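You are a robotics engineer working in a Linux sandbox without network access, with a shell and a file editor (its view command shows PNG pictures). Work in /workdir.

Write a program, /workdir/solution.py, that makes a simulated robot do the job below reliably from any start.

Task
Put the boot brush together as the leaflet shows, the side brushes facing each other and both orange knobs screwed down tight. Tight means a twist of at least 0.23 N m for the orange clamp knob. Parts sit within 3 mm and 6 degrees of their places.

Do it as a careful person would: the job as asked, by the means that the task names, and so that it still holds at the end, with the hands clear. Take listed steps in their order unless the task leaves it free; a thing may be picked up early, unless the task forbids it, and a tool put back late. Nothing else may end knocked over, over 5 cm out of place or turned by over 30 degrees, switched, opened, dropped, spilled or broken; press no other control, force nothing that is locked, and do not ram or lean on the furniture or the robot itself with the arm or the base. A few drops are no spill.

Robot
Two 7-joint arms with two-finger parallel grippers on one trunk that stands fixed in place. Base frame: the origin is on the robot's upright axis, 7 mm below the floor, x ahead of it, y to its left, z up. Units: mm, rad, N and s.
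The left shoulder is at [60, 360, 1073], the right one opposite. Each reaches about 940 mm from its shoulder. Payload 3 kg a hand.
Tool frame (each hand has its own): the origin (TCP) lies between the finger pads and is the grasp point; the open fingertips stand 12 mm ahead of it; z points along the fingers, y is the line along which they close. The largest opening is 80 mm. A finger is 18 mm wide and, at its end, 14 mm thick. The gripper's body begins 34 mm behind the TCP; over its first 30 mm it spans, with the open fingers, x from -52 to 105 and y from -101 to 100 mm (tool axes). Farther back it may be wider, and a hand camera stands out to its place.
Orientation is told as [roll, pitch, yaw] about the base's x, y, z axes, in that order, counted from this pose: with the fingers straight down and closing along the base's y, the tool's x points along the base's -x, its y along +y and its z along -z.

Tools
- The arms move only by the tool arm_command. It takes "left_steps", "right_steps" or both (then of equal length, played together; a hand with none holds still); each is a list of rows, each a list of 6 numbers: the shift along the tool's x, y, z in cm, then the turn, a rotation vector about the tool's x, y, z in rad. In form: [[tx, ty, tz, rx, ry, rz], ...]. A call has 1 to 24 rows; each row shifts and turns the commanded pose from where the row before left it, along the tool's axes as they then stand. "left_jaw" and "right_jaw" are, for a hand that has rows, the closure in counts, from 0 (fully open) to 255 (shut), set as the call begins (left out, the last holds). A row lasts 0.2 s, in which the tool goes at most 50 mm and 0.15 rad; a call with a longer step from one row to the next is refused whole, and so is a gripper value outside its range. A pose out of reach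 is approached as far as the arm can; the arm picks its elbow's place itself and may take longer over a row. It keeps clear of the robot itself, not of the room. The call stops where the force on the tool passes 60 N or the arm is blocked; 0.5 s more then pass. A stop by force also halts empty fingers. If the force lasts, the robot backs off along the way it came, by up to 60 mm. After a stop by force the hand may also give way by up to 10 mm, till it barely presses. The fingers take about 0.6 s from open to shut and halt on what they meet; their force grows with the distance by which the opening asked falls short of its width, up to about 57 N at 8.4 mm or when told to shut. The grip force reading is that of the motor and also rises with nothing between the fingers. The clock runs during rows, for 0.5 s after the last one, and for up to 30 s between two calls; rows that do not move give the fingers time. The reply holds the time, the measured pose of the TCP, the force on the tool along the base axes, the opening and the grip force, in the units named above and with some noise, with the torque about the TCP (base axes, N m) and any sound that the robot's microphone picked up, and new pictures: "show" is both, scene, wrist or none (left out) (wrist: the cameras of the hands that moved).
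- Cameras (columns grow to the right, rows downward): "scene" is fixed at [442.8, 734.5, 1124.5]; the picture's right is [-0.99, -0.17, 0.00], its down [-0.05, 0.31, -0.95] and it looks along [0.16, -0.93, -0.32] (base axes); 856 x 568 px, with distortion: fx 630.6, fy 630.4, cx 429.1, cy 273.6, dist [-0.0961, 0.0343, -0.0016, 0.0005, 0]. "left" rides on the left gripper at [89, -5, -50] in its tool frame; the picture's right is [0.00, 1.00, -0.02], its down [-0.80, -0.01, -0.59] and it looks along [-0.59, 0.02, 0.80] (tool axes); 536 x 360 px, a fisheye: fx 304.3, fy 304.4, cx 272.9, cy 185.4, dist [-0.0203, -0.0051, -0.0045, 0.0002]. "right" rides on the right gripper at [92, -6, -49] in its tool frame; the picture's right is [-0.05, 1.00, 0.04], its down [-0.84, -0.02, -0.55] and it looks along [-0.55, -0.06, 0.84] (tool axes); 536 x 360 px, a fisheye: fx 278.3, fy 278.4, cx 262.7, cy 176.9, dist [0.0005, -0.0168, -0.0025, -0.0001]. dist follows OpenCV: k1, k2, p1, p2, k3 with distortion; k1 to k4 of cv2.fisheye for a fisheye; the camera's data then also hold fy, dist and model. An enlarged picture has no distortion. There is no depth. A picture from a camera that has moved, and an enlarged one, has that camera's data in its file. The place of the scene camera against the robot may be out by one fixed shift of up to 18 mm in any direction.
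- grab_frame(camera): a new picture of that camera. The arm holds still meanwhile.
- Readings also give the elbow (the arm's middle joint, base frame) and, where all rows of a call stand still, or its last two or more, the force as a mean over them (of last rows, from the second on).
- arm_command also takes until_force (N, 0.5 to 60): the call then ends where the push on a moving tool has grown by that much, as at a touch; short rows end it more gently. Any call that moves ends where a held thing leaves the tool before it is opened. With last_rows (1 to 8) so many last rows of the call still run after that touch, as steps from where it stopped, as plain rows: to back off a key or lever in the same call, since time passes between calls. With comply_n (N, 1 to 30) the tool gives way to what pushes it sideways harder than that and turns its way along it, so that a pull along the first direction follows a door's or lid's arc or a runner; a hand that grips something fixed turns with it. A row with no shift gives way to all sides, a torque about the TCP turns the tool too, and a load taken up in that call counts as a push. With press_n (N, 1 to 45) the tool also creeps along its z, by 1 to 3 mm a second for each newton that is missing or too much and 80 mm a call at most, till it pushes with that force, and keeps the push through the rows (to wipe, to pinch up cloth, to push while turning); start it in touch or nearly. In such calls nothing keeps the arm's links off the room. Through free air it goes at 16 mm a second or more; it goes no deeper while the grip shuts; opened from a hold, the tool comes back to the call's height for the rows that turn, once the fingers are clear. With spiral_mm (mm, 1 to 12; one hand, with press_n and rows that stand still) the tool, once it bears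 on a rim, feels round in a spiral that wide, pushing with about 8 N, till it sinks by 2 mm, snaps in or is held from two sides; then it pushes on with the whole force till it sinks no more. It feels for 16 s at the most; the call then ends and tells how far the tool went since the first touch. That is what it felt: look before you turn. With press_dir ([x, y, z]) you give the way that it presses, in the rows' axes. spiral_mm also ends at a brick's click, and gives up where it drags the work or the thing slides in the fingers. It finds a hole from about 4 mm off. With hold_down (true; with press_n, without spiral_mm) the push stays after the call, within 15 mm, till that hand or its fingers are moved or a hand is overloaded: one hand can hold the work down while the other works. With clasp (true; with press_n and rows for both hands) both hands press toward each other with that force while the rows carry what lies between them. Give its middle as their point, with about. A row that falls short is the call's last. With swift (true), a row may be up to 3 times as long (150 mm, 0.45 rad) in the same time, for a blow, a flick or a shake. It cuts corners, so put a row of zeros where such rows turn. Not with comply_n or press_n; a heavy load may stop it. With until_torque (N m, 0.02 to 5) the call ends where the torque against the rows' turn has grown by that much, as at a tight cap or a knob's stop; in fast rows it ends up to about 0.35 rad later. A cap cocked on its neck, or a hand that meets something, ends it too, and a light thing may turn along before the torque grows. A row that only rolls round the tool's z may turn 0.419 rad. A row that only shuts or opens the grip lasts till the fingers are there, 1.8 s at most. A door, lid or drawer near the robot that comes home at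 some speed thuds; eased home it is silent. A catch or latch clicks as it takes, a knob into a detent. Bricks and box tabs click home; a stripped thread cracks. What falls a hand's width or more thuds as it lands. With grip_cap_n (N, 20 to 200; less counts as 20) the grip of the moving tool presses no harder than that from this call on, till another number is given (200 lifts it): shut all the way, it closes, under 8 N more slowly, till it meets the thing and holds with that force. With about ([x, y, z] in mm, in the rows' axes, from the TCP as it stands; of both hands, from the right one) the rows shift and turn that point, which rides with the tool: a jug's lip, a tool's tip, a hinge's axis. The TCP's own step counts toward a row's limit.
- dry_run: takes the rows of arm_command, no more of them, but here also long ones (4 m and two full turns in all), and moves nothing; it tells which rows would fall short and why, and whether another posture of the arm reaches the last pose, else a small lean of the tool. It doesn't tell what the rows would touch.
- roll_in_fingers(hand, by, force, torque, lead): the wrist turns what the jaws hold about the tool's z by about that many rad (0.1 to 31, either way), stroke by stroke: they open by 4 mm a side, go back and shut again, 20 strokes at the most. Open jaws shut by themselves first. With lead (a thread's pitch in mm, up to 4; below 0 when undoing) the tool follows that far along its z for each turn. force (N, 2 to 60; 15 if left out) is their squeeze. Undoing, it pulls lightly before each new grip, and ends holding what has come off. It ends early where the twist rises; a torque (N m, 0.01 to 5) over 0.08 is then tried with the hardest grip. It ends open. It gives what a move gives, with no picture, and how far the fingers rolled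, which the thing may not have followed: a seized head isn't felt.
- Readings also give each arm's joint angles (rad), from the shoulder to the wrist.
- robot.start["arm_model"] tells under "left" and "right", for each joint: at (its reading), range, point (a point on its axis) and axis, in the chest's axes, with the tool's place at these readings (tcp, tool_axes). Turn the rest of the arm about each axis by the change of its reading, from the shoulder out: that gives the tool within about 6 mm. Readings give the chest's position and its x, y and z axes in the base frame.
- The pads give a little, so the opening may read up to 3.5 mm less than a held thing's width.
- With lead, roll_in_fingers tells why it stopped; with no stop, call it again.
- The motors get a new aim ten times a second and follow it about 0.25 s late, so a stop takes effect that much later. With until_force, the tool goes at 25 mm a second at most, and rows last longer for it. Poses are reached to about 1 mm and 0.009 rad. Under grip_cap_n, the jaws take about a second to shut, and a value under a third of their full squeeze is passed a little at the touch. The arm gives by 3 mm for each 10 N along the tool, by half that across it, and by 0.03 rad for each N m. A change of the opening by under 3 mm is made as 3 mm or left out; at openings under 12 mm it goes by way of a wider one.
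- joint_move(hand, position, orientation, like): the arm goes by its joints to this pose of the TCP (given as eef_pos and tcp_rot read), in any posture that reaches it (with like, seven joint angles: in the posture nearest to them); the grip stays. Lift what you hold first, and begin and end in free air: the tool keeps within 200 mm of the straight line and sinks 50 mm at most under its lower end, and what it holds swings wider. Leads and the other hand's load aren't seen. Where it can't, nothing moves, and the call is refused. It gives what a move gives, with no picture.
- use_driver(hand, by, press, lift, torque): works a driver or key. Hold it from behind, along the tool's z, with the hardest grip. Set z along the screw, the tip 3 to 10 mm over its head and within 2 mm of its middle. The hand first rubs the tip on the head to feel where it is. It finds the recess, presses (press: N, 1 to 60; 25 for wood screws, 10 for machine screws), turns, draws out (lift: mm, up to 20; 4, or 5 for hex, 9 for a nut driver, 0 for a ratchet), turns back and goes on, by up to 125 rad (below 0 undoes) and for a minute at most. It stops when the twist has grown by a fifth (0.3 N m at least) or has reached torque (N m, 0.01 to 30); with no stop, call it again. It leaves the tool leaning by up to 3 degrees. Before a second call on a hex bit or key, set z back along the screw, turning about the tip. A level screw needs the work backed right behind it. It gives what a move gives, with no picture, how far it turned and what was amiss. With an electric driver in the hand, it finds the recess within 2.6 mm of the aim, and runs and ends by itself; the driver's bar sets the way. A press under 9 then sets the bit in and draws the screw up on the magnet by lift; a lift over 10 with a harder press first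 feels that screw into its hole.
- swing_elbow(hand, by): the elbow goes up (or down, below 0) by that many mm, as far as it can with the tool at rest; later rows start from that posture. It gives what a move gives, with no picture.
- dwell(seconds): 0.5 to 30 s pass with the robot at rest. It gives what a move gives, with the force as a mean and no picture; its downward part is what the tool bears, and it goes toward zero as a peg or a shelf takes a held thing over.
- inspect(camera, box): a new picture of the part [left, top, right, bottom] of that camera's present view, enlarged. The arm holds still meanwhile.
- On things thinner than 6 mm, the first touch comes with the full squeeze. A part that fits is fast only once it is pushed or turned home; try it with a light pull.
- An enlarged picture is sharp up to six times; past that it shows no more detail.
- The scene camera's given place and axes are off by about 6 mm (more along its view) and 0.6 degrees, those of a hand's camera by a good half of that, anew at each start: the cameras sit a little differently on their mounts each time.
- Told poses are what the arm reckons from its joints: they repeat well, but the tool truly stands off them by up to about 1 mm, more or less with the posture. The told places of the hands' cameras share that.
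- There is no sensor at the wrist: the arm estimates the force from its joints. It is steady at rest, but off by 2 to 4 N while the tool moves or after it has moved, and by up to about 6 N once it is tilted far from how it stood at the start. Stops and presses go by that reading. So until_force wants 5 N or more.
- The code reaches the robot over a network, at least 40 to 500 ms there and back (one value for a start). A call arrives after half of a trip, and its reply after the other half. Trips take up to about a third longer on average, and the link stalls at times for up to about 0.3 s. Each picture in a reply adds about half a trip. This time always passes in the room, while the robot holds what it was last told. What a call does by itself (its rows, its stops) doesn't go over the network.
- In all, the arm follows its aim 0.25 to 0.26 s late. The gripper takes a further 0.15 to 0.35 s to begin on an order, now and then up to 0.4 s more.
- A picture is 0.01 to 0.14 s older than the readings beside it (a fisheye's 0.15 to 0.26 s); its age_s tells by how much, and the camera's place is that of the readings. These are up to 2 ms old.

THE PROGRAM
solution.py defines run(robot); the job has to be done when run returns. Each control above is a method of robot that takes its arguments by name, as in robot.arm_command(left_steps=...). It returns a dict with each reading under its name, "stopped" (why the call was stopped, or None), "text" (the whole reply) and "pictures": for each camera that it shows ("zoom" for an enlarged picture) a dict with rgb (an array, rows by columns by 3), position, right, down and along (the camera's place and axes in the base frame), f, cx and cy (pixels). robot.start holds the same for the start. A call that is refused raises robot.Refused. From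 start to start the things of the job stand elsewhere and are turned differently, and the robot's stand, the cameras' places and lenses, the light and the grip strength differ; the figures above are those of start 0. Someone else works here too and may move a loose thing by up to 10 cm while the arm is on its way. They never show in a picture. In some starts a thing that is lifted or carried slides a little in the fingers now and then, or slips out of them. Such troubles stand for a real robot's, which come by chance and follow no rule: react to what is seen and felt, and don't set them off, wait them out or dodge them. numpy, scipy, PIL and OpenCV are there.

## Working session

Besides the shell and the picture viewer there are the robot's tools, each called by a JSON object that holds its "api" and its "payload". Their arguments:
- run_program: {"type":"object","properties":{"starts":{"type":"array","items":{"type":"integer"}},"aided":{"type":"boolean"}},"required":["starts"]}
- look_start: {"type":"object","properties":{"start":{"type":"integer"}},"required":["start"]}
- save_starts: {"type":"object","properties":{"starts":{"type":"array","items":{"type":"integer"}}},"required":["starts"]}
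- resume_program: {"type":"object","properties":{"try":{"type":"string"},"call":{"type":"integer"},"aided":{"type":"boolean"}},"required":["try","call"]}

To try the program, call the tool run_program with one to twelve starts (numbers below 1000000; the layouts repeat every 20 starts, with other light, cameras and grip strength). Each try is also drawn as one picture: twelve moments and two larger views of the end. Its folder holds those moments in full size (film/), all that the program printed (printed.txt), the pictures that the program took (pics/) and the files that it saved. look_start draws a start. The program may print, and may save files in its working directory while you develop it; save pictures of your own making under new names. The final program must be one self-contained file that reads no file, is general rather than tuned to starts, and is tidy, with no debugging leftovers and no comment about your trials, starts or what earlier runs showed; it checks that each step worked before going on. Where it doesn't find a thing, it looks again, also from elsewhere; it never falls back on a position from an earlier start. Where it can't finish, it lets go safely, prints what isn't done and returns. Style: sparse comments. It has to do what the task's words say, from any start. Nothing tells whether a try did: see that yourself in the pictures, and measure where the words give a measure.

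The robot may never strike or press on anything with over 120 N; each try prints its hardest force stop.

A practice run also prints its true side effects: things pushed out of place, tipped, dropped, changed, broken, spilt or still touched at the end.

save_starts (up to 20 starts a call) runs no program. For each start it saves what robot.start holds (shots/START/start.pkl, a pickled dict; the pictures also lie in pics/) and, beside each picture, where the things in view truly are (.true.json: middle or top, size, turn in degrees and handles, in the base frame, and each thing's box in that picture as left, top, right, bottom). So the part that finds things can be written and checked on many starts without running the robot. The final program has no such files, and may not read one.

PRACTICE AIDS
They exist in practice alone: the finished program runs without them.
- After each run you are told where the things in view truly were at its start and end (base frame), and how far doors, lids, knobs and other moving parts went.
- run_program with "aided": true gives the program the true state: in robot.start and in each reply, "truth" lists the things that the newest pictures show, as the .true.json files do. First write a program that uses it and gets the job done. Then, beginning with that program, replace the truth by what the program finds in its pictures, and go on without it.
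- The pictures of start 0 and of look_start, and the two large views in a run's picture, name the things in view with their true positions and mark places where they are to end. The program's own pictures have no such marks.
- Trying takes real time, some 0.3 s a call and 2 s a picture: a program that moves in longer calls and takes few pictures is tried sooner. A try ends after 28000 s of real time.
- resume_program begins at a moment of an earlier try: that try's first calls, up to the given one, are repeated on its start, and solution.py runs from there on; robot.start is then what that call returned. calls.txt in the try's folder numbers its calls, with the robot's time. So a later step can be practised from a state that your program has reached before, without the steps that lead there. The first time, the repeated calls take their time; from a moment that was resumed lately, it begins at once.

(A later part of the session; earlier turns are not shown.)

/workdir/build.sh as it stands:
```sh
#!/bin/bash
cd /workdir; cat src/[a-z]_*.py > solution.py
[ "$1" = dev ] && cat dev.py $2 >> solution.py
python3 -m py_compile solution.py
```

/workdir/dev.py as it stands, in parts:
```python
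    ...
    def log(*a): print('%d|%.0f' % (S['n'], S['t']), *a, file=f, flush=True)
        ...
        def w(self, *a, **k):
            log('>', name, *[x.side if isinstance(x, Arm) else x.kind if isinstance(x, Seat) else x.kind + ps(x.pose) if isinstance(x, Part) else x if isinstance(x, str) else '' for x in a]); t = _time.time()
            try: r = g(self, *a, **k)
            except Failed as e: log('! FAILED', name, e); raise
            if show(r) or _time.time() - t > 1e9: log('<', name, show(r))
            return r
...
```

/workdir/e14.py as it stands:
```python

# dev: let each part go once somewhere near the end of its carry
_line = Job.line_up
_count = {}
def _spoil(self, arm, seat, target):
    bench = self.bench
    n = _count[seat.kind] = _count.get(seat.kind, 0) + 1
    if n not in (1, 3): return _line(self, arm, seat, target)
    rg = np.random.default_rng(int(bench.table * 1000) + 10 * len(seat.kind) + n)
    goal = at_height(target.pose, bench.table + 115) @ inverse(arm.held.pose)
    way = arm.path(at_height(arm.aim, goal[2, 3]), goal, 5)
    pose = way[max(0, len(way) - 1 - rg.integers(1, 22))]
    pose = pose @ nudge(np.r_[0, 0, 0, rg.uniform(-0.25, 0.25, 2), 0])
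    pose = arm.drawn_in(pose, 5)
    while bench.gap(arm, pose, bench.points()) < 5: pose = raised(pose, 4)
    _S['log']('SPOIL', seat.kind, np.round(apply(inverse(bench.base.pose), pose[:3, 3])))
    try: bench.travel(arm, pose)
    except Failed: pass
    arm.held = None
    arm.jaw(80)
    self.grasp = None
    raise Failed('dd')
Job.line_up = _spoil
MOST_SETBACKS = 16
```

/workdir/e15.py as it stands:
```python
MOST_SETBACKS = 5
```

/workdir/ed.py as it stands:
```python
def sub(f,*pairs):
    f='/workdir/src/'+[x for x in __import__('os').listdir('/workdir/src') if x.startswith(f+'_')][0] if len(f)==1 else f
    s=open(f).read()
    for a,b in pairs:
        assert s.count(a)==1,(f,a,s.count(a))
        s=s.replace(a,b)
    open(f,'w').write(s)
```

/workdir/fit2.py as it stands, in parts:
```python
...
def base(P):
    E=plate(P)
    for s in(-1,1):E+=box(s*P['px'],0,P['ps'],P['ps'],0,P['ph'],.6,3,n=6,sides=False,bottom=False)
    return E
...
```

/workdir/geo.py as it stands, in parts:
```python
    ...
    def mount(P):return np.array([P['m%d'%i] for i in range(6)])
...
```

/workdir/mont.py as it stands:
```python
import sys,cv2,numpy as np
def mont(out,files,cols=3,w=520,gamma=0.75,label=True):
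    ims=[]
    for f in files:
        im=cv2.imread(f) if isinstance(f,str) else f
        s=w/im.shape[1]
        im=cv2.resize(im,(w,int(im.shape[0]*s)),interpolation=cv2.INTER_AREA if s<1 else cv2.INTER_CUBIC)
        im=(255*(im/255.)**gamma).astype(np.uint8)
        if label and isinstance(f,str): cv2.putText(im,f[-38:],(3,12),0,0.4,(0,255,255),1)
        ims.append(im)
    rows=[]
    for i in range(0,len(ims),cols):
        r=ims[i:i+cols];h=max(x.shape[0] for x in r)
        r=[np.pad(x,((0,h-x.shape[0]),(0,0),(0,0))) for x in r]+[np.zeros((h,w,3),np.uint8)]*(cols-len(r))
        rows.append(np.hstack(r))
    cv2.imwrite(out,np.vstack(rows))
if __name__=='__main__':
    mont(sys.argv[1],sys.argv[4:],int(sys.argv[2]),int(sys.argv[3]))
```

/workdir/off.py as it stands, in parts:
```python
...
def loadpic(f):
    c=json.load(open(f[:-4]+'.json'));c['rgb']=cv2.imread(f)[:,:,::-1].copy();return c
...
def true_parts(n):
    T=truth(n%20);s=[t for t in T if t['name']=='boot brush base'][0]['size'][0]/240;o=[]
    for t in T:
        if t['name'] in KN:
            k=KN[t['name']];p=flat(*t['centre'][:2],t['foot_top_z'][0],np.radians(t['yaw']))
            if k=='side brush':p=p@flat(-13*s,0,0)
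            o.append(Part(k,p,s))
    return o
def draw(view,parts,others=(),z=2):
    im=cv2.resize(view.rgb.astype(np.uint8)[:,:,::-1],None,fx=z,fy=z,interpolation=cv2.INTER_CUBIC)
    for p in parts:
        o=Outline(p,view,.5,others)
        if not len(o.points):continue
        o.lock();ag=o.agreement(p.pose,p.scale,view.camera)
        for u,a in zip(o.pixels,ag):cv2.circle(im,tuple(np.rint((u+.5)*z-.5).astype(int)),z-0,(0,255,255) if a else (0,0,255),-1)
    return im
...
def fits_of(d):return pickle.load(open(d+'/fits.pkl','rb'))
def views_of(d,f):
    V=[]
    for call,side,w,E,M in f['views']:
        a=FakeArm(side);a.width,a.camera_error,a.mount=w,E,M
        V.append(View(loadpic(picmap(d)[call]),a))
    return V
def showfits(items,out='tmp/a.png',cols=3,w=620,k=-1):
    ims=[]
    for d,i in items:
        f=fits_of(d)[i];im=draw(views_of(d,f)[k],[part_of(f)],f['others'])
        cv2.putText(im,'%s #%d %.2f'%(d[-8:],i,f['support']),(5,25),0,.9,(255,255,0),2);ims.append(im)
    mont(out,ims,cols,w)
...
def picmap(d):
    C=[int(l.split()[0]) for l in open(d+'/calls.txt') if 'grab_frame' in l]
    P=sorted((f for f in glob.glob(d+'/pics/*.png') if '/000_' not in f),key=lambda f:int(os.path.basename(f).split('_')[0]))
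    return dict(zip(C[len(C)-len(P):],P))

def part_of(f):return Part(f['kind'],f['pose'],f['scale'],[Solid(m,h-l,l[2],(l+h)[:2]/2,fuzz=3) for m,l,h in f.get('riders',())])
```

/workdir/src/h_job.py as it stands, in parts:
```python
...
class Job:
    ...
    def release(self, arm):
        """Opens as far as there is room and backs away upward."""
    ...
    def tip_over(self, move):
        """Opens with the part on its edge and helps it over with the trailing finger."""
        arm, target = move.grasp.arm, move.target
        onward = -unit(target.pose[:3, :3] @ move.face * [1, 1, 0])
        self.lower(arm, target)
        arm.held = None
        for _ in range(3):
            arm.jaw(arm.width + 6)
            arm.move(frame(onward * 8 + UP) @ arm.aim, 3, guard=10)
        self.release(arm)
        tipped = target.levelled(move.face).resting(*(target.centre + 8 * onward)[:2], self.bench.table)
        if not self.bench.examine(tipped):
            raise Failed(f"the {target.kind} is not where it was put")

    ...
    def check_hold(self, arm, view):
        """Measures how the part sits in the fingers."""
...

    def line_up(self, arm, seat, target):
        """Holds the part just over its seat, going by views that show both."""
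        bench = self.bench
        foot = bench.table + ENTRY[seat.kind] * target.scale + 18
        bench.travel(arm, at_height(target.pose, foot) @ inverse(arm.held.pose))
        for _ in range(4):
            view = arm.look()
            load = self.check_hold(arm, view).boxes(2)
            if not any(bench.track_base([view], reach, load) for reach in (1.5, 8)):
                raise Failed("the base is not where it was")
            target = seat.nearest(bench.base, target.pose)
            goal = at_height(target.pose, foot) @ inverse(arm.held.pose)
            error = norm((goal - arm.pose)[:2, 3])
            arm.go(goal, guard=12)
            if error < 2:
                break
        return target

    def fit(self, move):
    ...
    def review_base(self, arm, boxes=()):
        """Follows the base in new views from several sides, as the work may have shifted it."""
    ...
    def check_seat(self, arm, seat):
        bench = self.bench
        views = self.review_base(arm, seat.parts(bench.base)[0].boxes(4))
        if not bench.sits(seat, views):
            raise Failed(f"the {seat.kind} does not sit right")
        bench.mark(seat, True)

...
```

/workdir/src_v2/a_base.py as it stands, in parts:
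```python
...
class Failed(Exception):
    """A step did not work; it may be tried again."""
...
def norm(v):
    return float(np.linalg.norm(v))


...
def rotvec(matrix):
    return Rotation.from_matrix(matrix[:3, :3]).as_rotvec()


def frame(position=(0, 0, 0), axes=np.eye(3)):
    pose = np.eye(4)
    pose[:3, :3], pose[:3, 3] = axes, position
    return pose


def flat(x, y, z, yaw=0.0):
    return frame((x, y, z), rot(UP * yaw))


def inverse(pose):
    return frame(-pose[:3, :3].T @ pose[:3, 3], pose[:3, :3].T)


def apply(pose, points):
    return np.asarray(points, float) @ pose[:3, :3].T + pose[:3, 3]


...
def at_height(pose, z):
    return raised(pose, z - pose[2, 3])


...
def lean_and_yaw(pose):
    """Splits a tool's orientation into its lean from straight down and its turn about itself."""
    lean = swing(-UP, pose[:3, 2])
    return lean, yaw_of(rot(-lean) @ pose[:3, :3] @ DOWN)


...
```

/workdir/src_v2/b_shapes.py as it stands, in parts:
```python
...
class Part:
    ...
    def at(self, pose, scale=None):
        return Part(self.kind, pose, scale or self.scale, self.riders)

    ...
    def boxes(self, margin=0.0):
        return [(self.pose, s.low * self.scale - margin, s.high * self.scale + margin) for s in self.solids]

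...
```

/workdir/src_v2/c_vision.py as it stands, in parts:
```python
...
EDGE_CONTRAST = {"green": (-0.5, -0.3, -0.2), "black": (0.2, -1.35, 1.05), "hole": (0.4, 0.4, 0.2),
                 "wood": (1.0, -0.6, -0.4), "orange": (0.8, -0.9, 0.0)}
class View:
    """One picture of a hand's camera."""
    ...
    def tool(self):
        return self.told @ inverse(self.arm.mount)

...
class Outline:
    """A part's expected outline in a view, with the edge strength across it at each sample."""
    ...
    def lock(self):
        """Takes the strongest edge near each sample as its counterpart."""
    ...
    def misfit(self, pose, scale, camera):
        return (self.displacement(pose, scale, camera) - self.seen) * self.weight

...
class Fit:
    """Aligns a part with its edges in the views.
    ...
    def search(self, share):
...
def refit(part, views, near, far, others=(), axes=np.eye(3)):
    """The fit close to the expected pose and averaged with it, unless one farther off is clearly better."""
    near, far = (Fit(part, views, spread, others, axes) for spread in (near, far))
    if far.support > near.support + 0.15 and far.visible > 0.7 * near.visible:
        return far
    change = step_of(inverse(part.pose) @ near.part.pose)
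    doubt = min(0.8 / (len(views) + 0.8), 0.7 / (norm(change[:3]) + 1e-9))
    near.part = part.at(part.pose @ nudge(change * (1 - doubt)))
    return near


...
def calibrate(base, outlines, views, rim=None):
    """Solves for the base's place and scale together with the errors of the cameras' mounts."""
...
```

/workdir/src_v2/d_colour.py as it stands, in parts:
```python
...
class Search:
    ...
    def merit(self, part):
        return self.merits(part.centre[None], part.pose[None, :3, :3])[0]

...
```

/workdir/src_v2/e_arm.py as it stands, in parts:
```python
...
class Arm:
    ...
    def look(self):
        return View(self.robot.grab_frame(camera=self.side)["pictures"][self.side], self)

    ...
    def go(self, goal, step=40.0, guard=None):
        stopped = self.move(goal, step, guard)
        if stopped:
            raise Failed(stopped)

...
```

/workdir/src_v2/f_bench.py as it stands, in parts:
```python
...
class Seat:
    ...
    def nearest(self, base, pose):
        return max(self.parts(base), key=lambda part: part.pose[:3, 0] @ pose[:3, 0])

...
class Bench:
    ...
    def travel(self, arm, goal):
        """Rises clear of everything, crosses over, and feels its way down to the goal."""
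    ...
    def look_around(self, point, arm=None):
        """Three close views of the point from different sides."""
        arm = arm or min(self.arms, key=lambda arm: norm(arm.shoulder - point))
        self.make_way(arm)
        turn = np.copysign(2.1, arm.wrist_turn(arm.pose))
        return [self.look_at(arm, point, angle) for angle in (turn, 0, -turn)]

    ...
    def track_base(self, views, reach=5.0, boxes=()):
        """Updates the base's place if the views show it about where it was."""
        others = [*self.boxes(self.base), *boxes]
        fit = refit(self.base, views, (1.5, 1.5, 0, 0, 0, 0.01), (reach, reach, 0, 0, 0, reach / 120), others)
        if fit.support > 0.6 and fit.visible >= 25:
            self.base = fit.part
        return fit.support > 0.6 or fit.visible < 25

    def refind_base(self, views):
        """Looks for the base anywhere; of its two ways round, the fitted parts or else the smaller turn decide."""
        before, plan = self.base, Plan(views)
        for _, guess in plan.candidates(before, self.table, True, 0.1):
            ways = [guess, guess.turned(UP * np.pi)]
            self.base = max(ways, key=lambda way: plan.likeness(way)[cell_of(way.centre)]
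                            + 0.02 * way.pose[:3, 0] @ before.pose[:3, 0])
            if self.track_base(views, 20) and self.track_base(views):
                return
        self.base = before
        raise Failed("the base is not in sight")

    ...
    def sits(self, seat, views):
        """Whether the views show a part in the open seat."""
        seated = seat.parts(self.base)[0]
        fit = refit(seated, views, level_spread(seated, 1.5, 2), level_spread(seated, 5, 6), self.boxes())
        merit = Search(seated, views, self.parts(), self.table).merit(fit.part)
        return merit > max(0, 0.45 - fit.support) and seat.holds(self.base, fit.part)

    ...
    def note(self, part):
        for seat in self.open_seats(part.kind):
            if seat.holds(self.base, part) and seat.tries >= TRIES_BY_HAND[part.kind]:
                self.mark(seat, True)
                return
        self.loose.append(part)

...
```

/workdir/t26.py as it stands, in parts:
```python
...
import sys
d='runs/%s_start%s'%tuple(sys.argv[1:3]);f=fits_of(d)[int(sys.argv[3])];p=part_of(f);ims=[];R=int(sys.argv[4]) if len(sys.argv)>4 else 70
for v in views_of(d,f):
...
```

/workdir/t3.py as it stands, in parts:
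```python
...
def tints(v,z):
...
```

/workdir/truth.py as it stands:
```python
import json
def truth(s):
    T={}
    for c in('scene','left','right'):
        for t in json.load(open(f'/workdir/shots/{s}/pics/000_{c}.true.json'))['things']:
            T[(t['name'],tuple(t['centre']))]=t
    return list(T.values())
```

```bash
cd /workdir && python3 - <<'EOF'
from ed import sub
sub('d',('"orange": ((0.68, -0.6, -0.25), (0.12, 0.55, 0.18))','"orange": ((0.69, -0.55, -0.3), (0.13, 0.55, 0.22))'),
('''    odds = np.dstack([np.exp''','''    tints[..., 2] = np.maximum(tints[..., 2], LEAST_BLUE)
    odds = np.dstack([np.exp'''),
('CHANNEL = {name: i','LEAST_BLUE = -0.6\nCHANNEL = {name: i'),
('''            cells, points, sightings = cells[~clear], points[~clear], (sightings + shown * np.where(on_table, 1, 0.2))[~clear]
''','''            sightings += shown * np.where(on_table, 1, 0.2)
            cells, points, sightings = cells[~clear], points[~clear], sightings[~clear]
'''))
sub('f',('''# How often a seat must have been tried by hand before a part that is merely seen in it counts as fitted.
TRIES_BY_HAND = {"tread brush": 2, "riser": 0, "side brush": 0, "knob": np.inf}
''','''SELF_SEATING = ("riser", "side brush")
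'''),
('self.filled, self.tries = False, 0','self.filled, self.felt_home = False, False'),
('''            if kind != "knob" and search.merit(seated) > -0.1 and self.sits(seat, self.look_around(seated.centre)):
''','''            possible = (kind != "knob" or seat.felt_home) and search.merit(seated) > -0.1
            if possible and self.sits(seat, self.look_around(seated.centre)):
'''),
('''    def note(self, part):
''','''    def note(self, part):
        """A part seen in a seat is fitted if it slides home by itself or was felt to go home."""
'''),
('seat.tries >= TRIES_BY_HAND[part.kind]','(part.kind in SELF_SEATING or seat.felt_home)'),
('return merit > max(0, 0.45 - fit.support) and','return merit > max(-0.15 * (fit.visible > 60), 0.45 - 0.7 * fit.support) and'))
sub('h',('''        seat.tries += 1
''',''),
('''        self.release(arm)
        self.check_seat(arm, seat)''','''        seat.felt_home = True
        self.release(arm)
        self.check_seat(arm, seat)'''))
EOF
OMP_NUM_THREADS=1 python3 t33.py | head -7
cat > t34.py <<'EOF'
from off import *
import sys
from multiprocessing import Pool
CS=[(-0.5,-0.3,-0.2),(-1.0,0.3,-0.1),(-1.4,0.8,-0.1),(-1.4,1.0,-0.1),(-1.2,0.3,0.2),(-1.8,1.1,0.1)]
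def one(d):
    F=fits_of(d);o=[];seen=set()
    for f in F:
        if f['who']=='track_base' and len(f['views'])<=2 and f['spread'][0]==1.5 and f['truth'] and f['views'][0][0] not in seen:
            seen.add(f['views'][0][0]);V=views_of(d,f);r=[];t=f['truth'][0]
            p=part_of(f)
            if norm((p.centre-t['centre'])[:2])>2.5:continue
            for c in CS:
                EDGE_CONTRAST['green']=c
                g=Fit(p,V,f['spread'],f['others']);w=Fit(p.at(p.pose@flat(7,7,0,0)),V,f['spread'],f['others'])
                r.append((g.support,g.visible,*(g.part.centre-t['centre'])[:2],w.support))
            if r[0][1]>=25:o.append(r)
    o=np.array(o).reshape(-1,len(CS),5);o[...,2:4]-=np.median(o[...,2:4],0)
    return o
D=glob.glob('runs/03[45]_start*')+glob.glob('runs/041_start*')
with Pool(2) as p:O=np.concatenate(p.map(one,D))
print(len(O))
for i,c in enumerate(CS):print(c,'sup',np.round(np.percentile(O[:,i,0],[0,1,5,25,50]),2),'err',np.round(np.percentile(np.linalg.norm(O[:,i,2:4],axis=1),[50,90,99]),2),'wrong',np.round(np.percentile(O[:,i,4],[50,95,100]),2))
EOF
time OMP_NUM_THREADS=1 python3 t34.py
```

```text
102 starts
orange 166 ((0.69, -0.55, -0.3), (0.13, 0.55, 0.22))
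[[ 0.42  0.52  0.61  0.71  0.8   0.83  0.91]
 [-0.7  -0.57 -0.48 -0.29 -0.14 -0.05  0.03]
 [-0.95 -0.76 -0.54 -0.31 -0.14 -0.08  0.07]
 [ 0.09  0.53  0.93  0.98  0.99  0.99  0.99]]
 worst [((5032, 'r'), [0.42, -0.22, -0.21, 0.09]), ((100, 'r'), [0.47, -0.09, -0.14, 0.35]), ((12, 'r'), [0.51, -0.31, -0.43, 0.49]), ((112, 'r'), [0.48, -0.4, -0.18, 0.5])]
229
(-0.5, -0.3, -0.2) sup [0.46 0.62 0.76 0.91 0.98] err [0.46 1.08 1.49] wrong [0.37 0.63 0.81]
(-1.0, 0.3, -0.1) sup [0.5  0.72 0.78 0.93 0.98] err [0.48 1.04 1.52] wrong [0.33 0.7  0.96]
(-1.4, 0.8, -0.1) sup [0.57 0.74 0.79 0.94 0.99] err [0.48 1.02 1.58] wrong [0.29 0.68 1.  ]
(-1.4, 1.0, -0.1) sup [0.56 0.78 0.81 0.95 0.99] err [0.46 1.02 1.52] wrong [0.23 0.71 1.  ]
(-1.2, 0.3, 0.2) sup [0.59 0.7  0.78 0.93 0.99] err [0.48 1.03 1.52] wrong [0.31 0.69 0.94]
(-1.8, 1.1, 0.1) sup [0.61 0.77 0.81 0.95 0.99] err [0.48 1.01 1.54] wrong [0.28 0.71 1.  ]
real	1m3.568s
user	1m54.024s
sys	0m1.350s
```

```bash
cd /workdir && cat > t35.py <<'EOF'
from off import *
from multiprocessing import Pool
CS=[(-0.5,-0.3,-0.2),(-1.4,0.8,-0.1),(-1.4,1.0,-0.1)]
def one(d):
    F=[f for f in fits_of(d) if f['who']=='measure_base'][-20:-6];n=int(d.split('start')[1])
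    rim=[float(l.split()[-1]) for l in open(d+'/log.txt') if '< touch_rim' in l][-1]
    V=[views_of(d,f)[0] for f in F];arms={v.arm.side:v.arm for v in V};E={k:a.camera_error for k,a in arms.items()}
    for v in V:v.arm=arms[v.arm.side]
    T=[p for p in true_parts(n) if p.kind=='base'][0];o=[]
    for c in CS:
        EDGE_CONTRAST['green']=c
        for k,a in arms.items():a.camera_error=E[k]
        b=Part('base',F[0]['p0'],F[0]['scale']);b=Part('base',F[0]['p0'],np.median([f['scale'] for f in F]))
        fits=[Fit(b,[v],np.array([1,1,1,.001,.001,.0025])*2) for v in V]
        b=calibrate(b,[x for f in fits if f.support>.6 for x in f.outlines],V,rim)
        res=[]
        for v in V:
            x=Outline(b,v,.5,())
            if len(x.points)>20:x.lock();res+=list(x.misfit(b.pose,b.scale,v.camera)[x.weight>.9])
        tcp=[apply(a.mount@a.camera_error@inverse(a.mount),[0,0,20])-[0,0,20] for a in arms.values()]
        o.append([*(b.pose-T.pose)[:3,3],(b.scale-T.scale)*95,np.median(np.abs(res)),*tcp[0],*tcp[1]])
    return o
D=glob.glob('runs/03[45]_start*')+glob.glob('runs/041_start*')
with Pool(2) as p:O=np.array(p.map(one,D))
for i,c in enumerate(CS):print(c,np.round(O[:,i].mean(0),2),np.round(O[:,i].std(0),2),'\n  diff',np.round((O[:,i]-O[:,0]).mean(0),2),np.round((O[:,i]-O[:,0]).std(0),2))
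EOF
time OMP_NUM_THREADS=1 python3 t35.py
```

```text
(-0.5, -0.3, -0.2) [-0.21 -0.02 -0.13  0.24  0.29 -0.67 -0.12 -1.19 -0.05 -0.16 -0.95] [0.45 0.47 0.44 0.17 0.05 3.2  1.84 3.93 2.98 2.39 3.97] 
  diff [0. 0. 0. 0. 0. 0. 0. 0. 0. 0. 0.] [0. 0. 0. 0. 0. 0. 0. 0. 0. 0. 0.]
(-1.4, 0.8, -0.1) [-0.22 -0.03 -0.11  0.14  0.28 -0.72 -0.13 -1.07 -0.11 -0.14 -0.82] [0.45 0.47 0.44 0.17 0.05 3.19 1.84 3.94 2.97 2.38 3.96] 
  diff [-0.01 -0.01  0.02 -0.1  -0.   -0.06 -0.01  0.12 -0.06  0.02  0.14] [0.01 0.02 0.01 0.02 0.01 0.04 0.04 0.04 0.08 0.03 0.05]
(-1.4, 1.0, -0.1) [-0.23 -0.03 -0.1   0.09  0.28 -0.76 -0.13 -1.   -0.15 -0.13 -0.75] [0.45 0.47 0.44 0.17 0.05 3.18 1.84 3.95 2.97 2.38 3.94] 
  diff [-0.02 -0.01  0.03 -0.15 -0.   -0.09 -0.01  0.19 -0.1   0.04  0.21] [0.02 0.02 0.01 0.02 0.01 0.06 0.06 0.05 0.1  0.03 0.07]
real	0m33.529s
user	0m56.052s
sys	0m6.335s
```

```bash
cd /workdir && python3 - <<'EOF'
from ed import sub
sub('c',('"green": (-0.5, -0.3, -0.2)','"green": (-1.4, 0.8, -0.1)'))
sub('h',('''        bench.travel(arm, at_height(target.pose, foot) @ inverse(arm.held.pose))
        for _ in range(4):
            view = arm.look()
            load = self.check_hold(arm, view).boxes(2)
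            if not any(bench.track_base([view], reach, load) for reach in (1.5, 8)):
                raise Failed("the base is not where it was")
            target = seat.nearest(bench.base, target.pose)
            goal = at_height(target.pose, foot) @ inverse(arm.held.pose)
            error = norm((goal - arm.pose)[:2, 3])
            arm.go(goal, guard=12)
            if error < 2:
                break
        return target
''','''
        def hover():
            return at_height(seat.nearest(bench.base, target.pose).pose, foot) @ inverse(arm.held.pose)

        bench.travel(arm, hover())
        for _ in range(4):
            view = arm.look()
            load = self.check_hold(arm, view).boxes(2)
            if not any(bench.track_base([view], reach, load) for reach in (1.5, 8)):
                self.review_base(arm)
                bench.travel(arm, hover())
            error = norm((hover() - arm.pose)[:2, 3])
            arm.go(hover(), guard=12)
            if error < 2:
                break
        return seat.nearest(bench.base, target.pose)
'''))
EOF
head -3 runs/040_start311/calls.txt | cut -c1-250; ls runs/040_start311; grep -n "until_force.: 1[02]" runs/040_start311/calls.txt | grep -i stop | cut -c1-300 | head -3
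```

```text
1 0.2 s grab_frame
2 0.6 s grab_frame
3 2.6 s arm_command
calls.txt
film
film.png
pics
printed.txt
solution.py
```

```bash
cd /workdir && cat > bs.py <<'EOF'
from off import *
import sys
# bs.py run start:nth[:count] ... pictures before the nth re-survey
ims=[]
for a in sys.argv[2:]:
    s,k,*c=a.split(':');c=int(c[0]) if c else 1;d='runs/%s_start%s'%(sys.argv[1],s);M=list(picmap(d).items())
    hi=[json.load(open(f[:-4]+'.json'))['position'][2]>1080 for _,f in M]
    B=[i for i in range(12,len(M)-3) if all(hi[i:i+3]) and not hi[i-1]];print(s,[M[i][0] for i in B]);i=B[int(k)]
    for call,f in M[i-c:i]:
        im=cv2.imread(f);cv2.putText(im,'%s call %d %s'%(s,call,f[-9:-4]),(5,20),0,.6,(255,255,0),2);ims.append(im)
mont('tmp/a.png',ims,4 if len(ims)>3 else len(ims),420)
EOF
python3 bs.py 040 311:0 313:0 312:0:10
```

```text
311 [79]
313 [202, 311, 365, 491, 539, 564, 613, 662, 711, 741, 789, 814, 838, 886, 935, 960, 989, 1018, 1066, 1091, 1115, 1139, 1168, 1192, 1216]
312 [273, 351]
```

View /workdir/tmp/a.png

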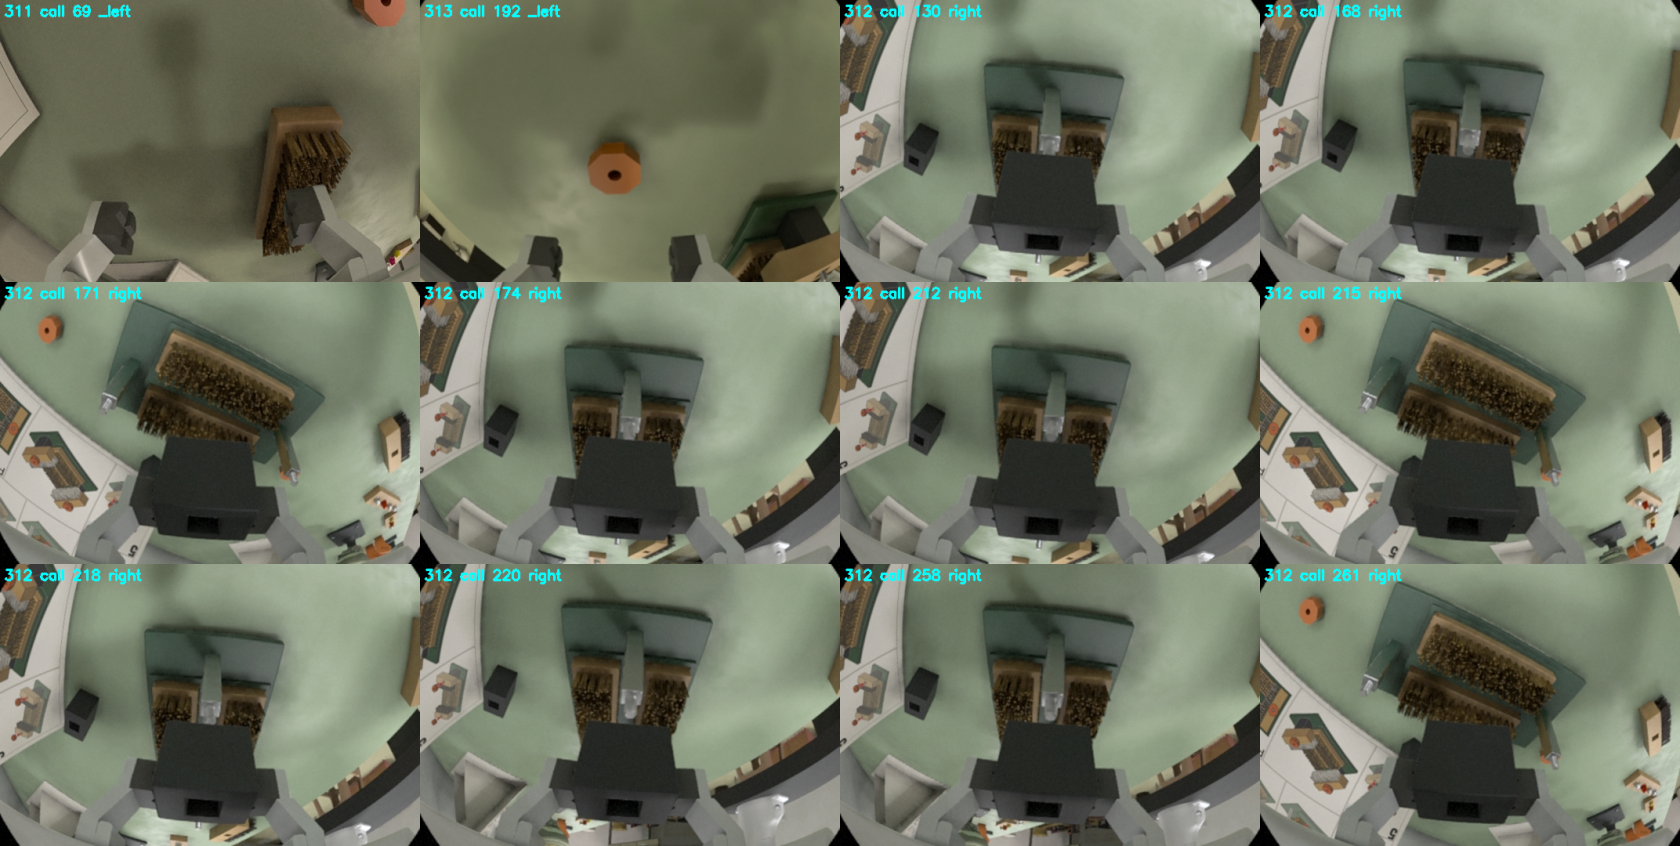

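```bash
cd /workdir && cat > t36.py <<'EOF'
from off import *
F=fits_of('runs/041_start312');f=[f for f in F if f['who']=='check_hold' and f['kind']=='riser' and f['views'][0][1]=='right'][0]
v0=views_of('runs/041_start312',f)[0];held=inverse(v0.tool)@f['p0'];print(np.round(held,2))
b=part_of([g for g in F if g['who']=='track_base' and len(g['riders'])==4][0])
d='runs/040_start312';ims=[]
print([c for c in picmap(d) if 100<c<300])
for c in (130,168,171,174,212,215,218,220,258,261):
    v=View(loadpic(picmap(d)[c]),v0.arm);p=Part('riser',v.tool@held,f['scale'])
    g=Fit(b,[v],(4,4,0,0,0,.03),p.boxes(2))
    o='%d lean %s base %.2f %s'%(c,np.round(lean_and_yaw(v.tool)[0][:2],3),g.support,np.round(g.part.pose[:2,3],1))
    for sp in((6,1,10,0,0,0),(10,1,10,0,.25,0)):
        h=Fit(p,[v],sp,axes=v.tool[:3,:3]);r=inverse(v.tool)@h.part.pose
        o+=' | %.2f n%d foot %s rot %.1f vs base %s'%(h.support,h.visible,np.round(r[:3,3],1),np.degrees(rotvec(r@inverse(held))[1]),np.round(apply(inverse(g.part.pose),h.part.pose[:3,3])/b.scale,1))
        if c in(130,218):ims.append(draw(v,[h.part],(),3)[450:1080,400:1200])
    print(o)
mont('tmp/a.png',ims,4,400)
EOF
python3 t36.py
```

```text
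[[-1.    0.   -0.   -0.1 ]
 [-0.    1.   -0.    0.  ]
 [-0.    0.   -1.   34.79]
 [ 0.    0.    0.    1.  ]]
[102, 112, 114, 119, 128, 130, 168, 171, 174, 212, 215, 218, 220, 258, 261, 273, 275, 277, 279, 282, 284, 286, 288, 292]
130 lean [ 0.002 -0.002] base 0.88 [673.6  91.7] | 0.68 n68 foot [-0.5 -0.  34.3] rot 0.0 vs base [-94.7  -0.8 117.9] | 0.68 n68 foot [-0.5 -0.  34.2] rot -0.0 vs base [-94.7  -0.8 117.9]
168 lean [0.002 0.001] base 0.70 [672.3  95.3] | 0.60 n70 foot [ 1.7 -1.  32.4] rot -0.0 vs base [-97.2  -1.4 120.9] | 0.61 n62 foot [ 4.  -0.3 31. ] rot 12.5 vs base [-99.5  -0.6 122.4]
171 lean [ 0.003 -0.003] base 0.96 [672.6  97. ] | 0.59 n68 foot [-2.   0.  33.9] rot 0.0 vs base [-20.9  38.7 141.3] | 0.69 n68 foot [-2.7  0.  34. ] rot -2.5 vs base [-20.7  38.1 141.2]
174 lean [ 0.001 -0.001] base 0.71 [672.1  97.3] | 0.59 n68 foot [-1.9  0.2 33.8] rot 0.0 vs base [-99.8  -0.8 119. ] | 0.72 n68 foot [-2.6  0.1 33.8] rot -2.8 vs base [-99.1  -0.8 119. ]
212 lean [-0.005 -0.064] base 0.80 [672.7  96.5] | 0.54 n68 foot [-1.7  0.2 31.9] rot -0.0 vs base [-96.4  -0.9 120.6] | 0.65 n68 foot [-3.5  0.3 33. ] rot -4.6 vs base [-94.5  -0.8 119.3]
215 lean [ 0.003 -0.002] base 0.96 [673.1  97.3] | 0.70 n56 foot [-3.4 -0.  33.6] rot -0.0 vs base [-21.   36.1 140.6] | 0.73 n67 foot [-4.4 -0.  33.7] rot -4.2 vs base [-20.6  35.1 140.5]
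218 lean [-0.002 -0.002] base 0.62 [673.5  94.6] | 0.54 n68 foot [-2.7  0.3 33.2] rot 0.0 vs base [-96.7  -1.  119. ] | 0.74 n58 foot [ 1.9 -0.1 31.1] rot 11.3 vs base [-101.6   -1.5  121.2]
220 lean [0.187 0.075] base 0.77 [674.3  91.2] | 0.63 n68 foot [-2.   0.1 32. ] rot -0.0 vs base [-90.2  -1.  118.4] | 0.72 n68 foot [-4.   0.1 33.4] rot -4.4 vs base [-87.8  -1.  117.4]
258 lean [0.17  0.053] base 0.71 [674.4  91.6] | 0.84 n56 foot [-2.8  0.1 33.4] rot 0.0 vs base [-88.5  -1.1 115.7] | 0.79 n68 foot [-3.2 -0.  33.4] rot -1.4 vs base [-88.1  -1.2 115.8]
261 lean [-0.003 -0.   ] base 0.95 [672.7  96.7] | 0.82 n56 foot [-2.7 -0.1 33.5] rot 0.0 vs base [-21.9  36.9 140.6] | 0.72 n68 foot [-3.1 -0.1 33.5] rot -1.2 vs base [-21.8  36.5 140.6]
```

View /workdir/tmp/a.png

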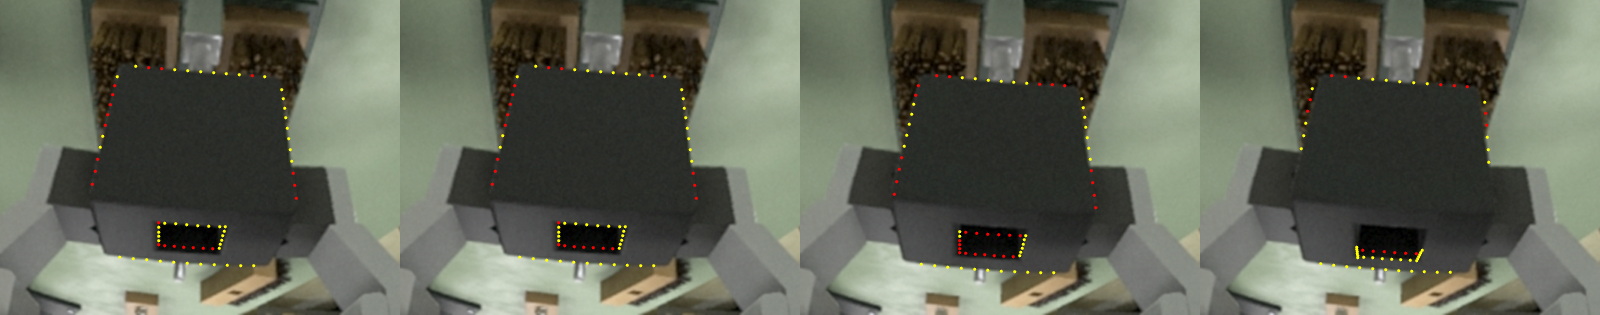

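```bash
cd /workdir && cat > t37.py <<'EOF'
from off import *
F=fits_of('runs/041_start312');f=[f for f in F if f['who']=='check_hold' and f['kind']=='riser' and f['views'][0][1]=='right'][0]
v0=views_of('runs/041_start312',f)[0];held=inverse(v0.tool)@f['p0']
b=part_of([g for g in F if g['who']=='track_base' and len(g['riders'])==4][0]);print(b.pose[:3,3])
d='runs/040_start312';ims=[]
for c in (128,130):
  for con in((-.5,-.3,-.2),(-1.4,.8,-.1)):
    EDGE_CONTRAST['green']=con
    v=View(loadpic(picmap(d)[c]),v0.arm);p=Part('riser',v.tool@held,f['scale'])
    for sp in((1.5,1.5,0,0,0,.01),(8,8,0,0,0,8/120)):
        g=Fit(b,[v],sp,p.boxes(2));print(c,con,sp[0],'%.2f'%g.support,g.visible,np.round(g.part.pose[:2,3],1))
        if c==128:ims.append(draw(v,[g.part],p.boxes(2),3)[150:650,480:1180])
mont('tmp/a.png',ims,2,640)
EOF
python3 t37.py
```

```text
[672.40671856  96.76201985 742.00963852]
128 (-0.5, -0.3, -0.2) 1.5 0.45 49 [672.9  95. ]
128 (-0.5, -0.3, -0.2) 8 0.84 49 [674.4  92. ]
128 (-1.4, 0.8, -0.1) 1.5 0.72 50 [671.9  97.1]
128 (-1.4, 0.8, -0.1) 8 0.72 50 [671.8  96.9]
130 (-0.5, -0.3, -0.2) 1.5 0.44 48 [673.1  94.1]
130 (-0.5, -0.3, -0.2) 8 0.90 50 [673.7  91.8]
130 (-1.4, 0.8, -0.1) 1.5 0.75 48 [672.6  95. ]
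130 (-1.4, 0.8, -0.1) 8 0.86 50 [673.6  91.7]
```

View /workdir/tmp/a.png

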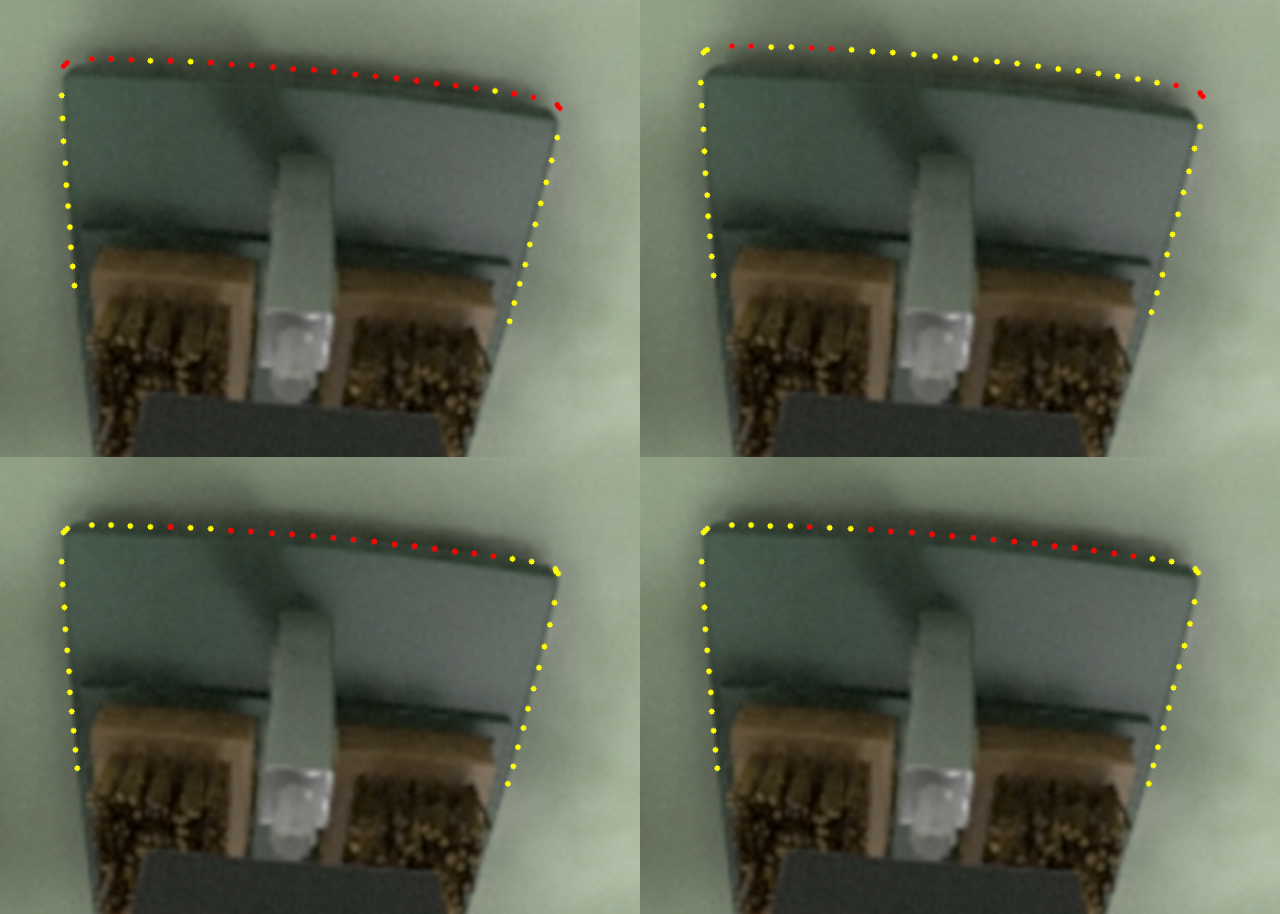

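```bash
cd /workdir && python3 - <<'EOF'
from ed import sub
sub('c',('if far.support > near.support + 0.15 and far.visible > 0.7 * near.visible:','if far.support * min(1, far.visible / max(1, near.visible)) > near.support + 0.15:'))
sub('f',('''    def refind_base(self''','''    def confirm_base(self, view, boxes):
        """Whether one view shows the base where it was; a single view is not trusted with a larger shift."""
        before = self.base
        if self.track_base([view], 1.5, boxes) and norm(self.base.centre - before.centre) < 1.3:
            return True
        self.base = before
        return False

    def refind_base(self'''))
sub('h',('def line_up(self, arm, seat, target):','def line_up(self, arm, seat, target, reviewed):'),
('''            if not any(bench.track_base([view], reach, load) for reach in (1.5, 8)):
                self.review_base(arm)
                bench.travel(arm, hover())
''','''            if not reviewed and not bench.confirm_base(view, load):
                self.review_base(arm)
                return self.line_up(arm, seat, target, reviewed=True)
'''),
('''        for _ in range(3):
            target = self.line_up(arm, seat, target)
''','''        for attempt in range(3):
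            target = self.line_up(arm, seat, target, reviewed=attempt > 0)
'''))
sub('/workdir/e14.py',('def _spoil(self, arm, seat, target):','def _spoil(self, arm, seat, target, reviewed):\n    if reviewed: return _line(self, arm, seat, target, reviewed)'),('if n not in (1, 3): return _line(self, arm, seat, target)','if n not in (1, 3): return _line(self, arm, seat, target, reviewed)'))
EOF
./build.sh dev e15.py
```

```text
(no output)
```

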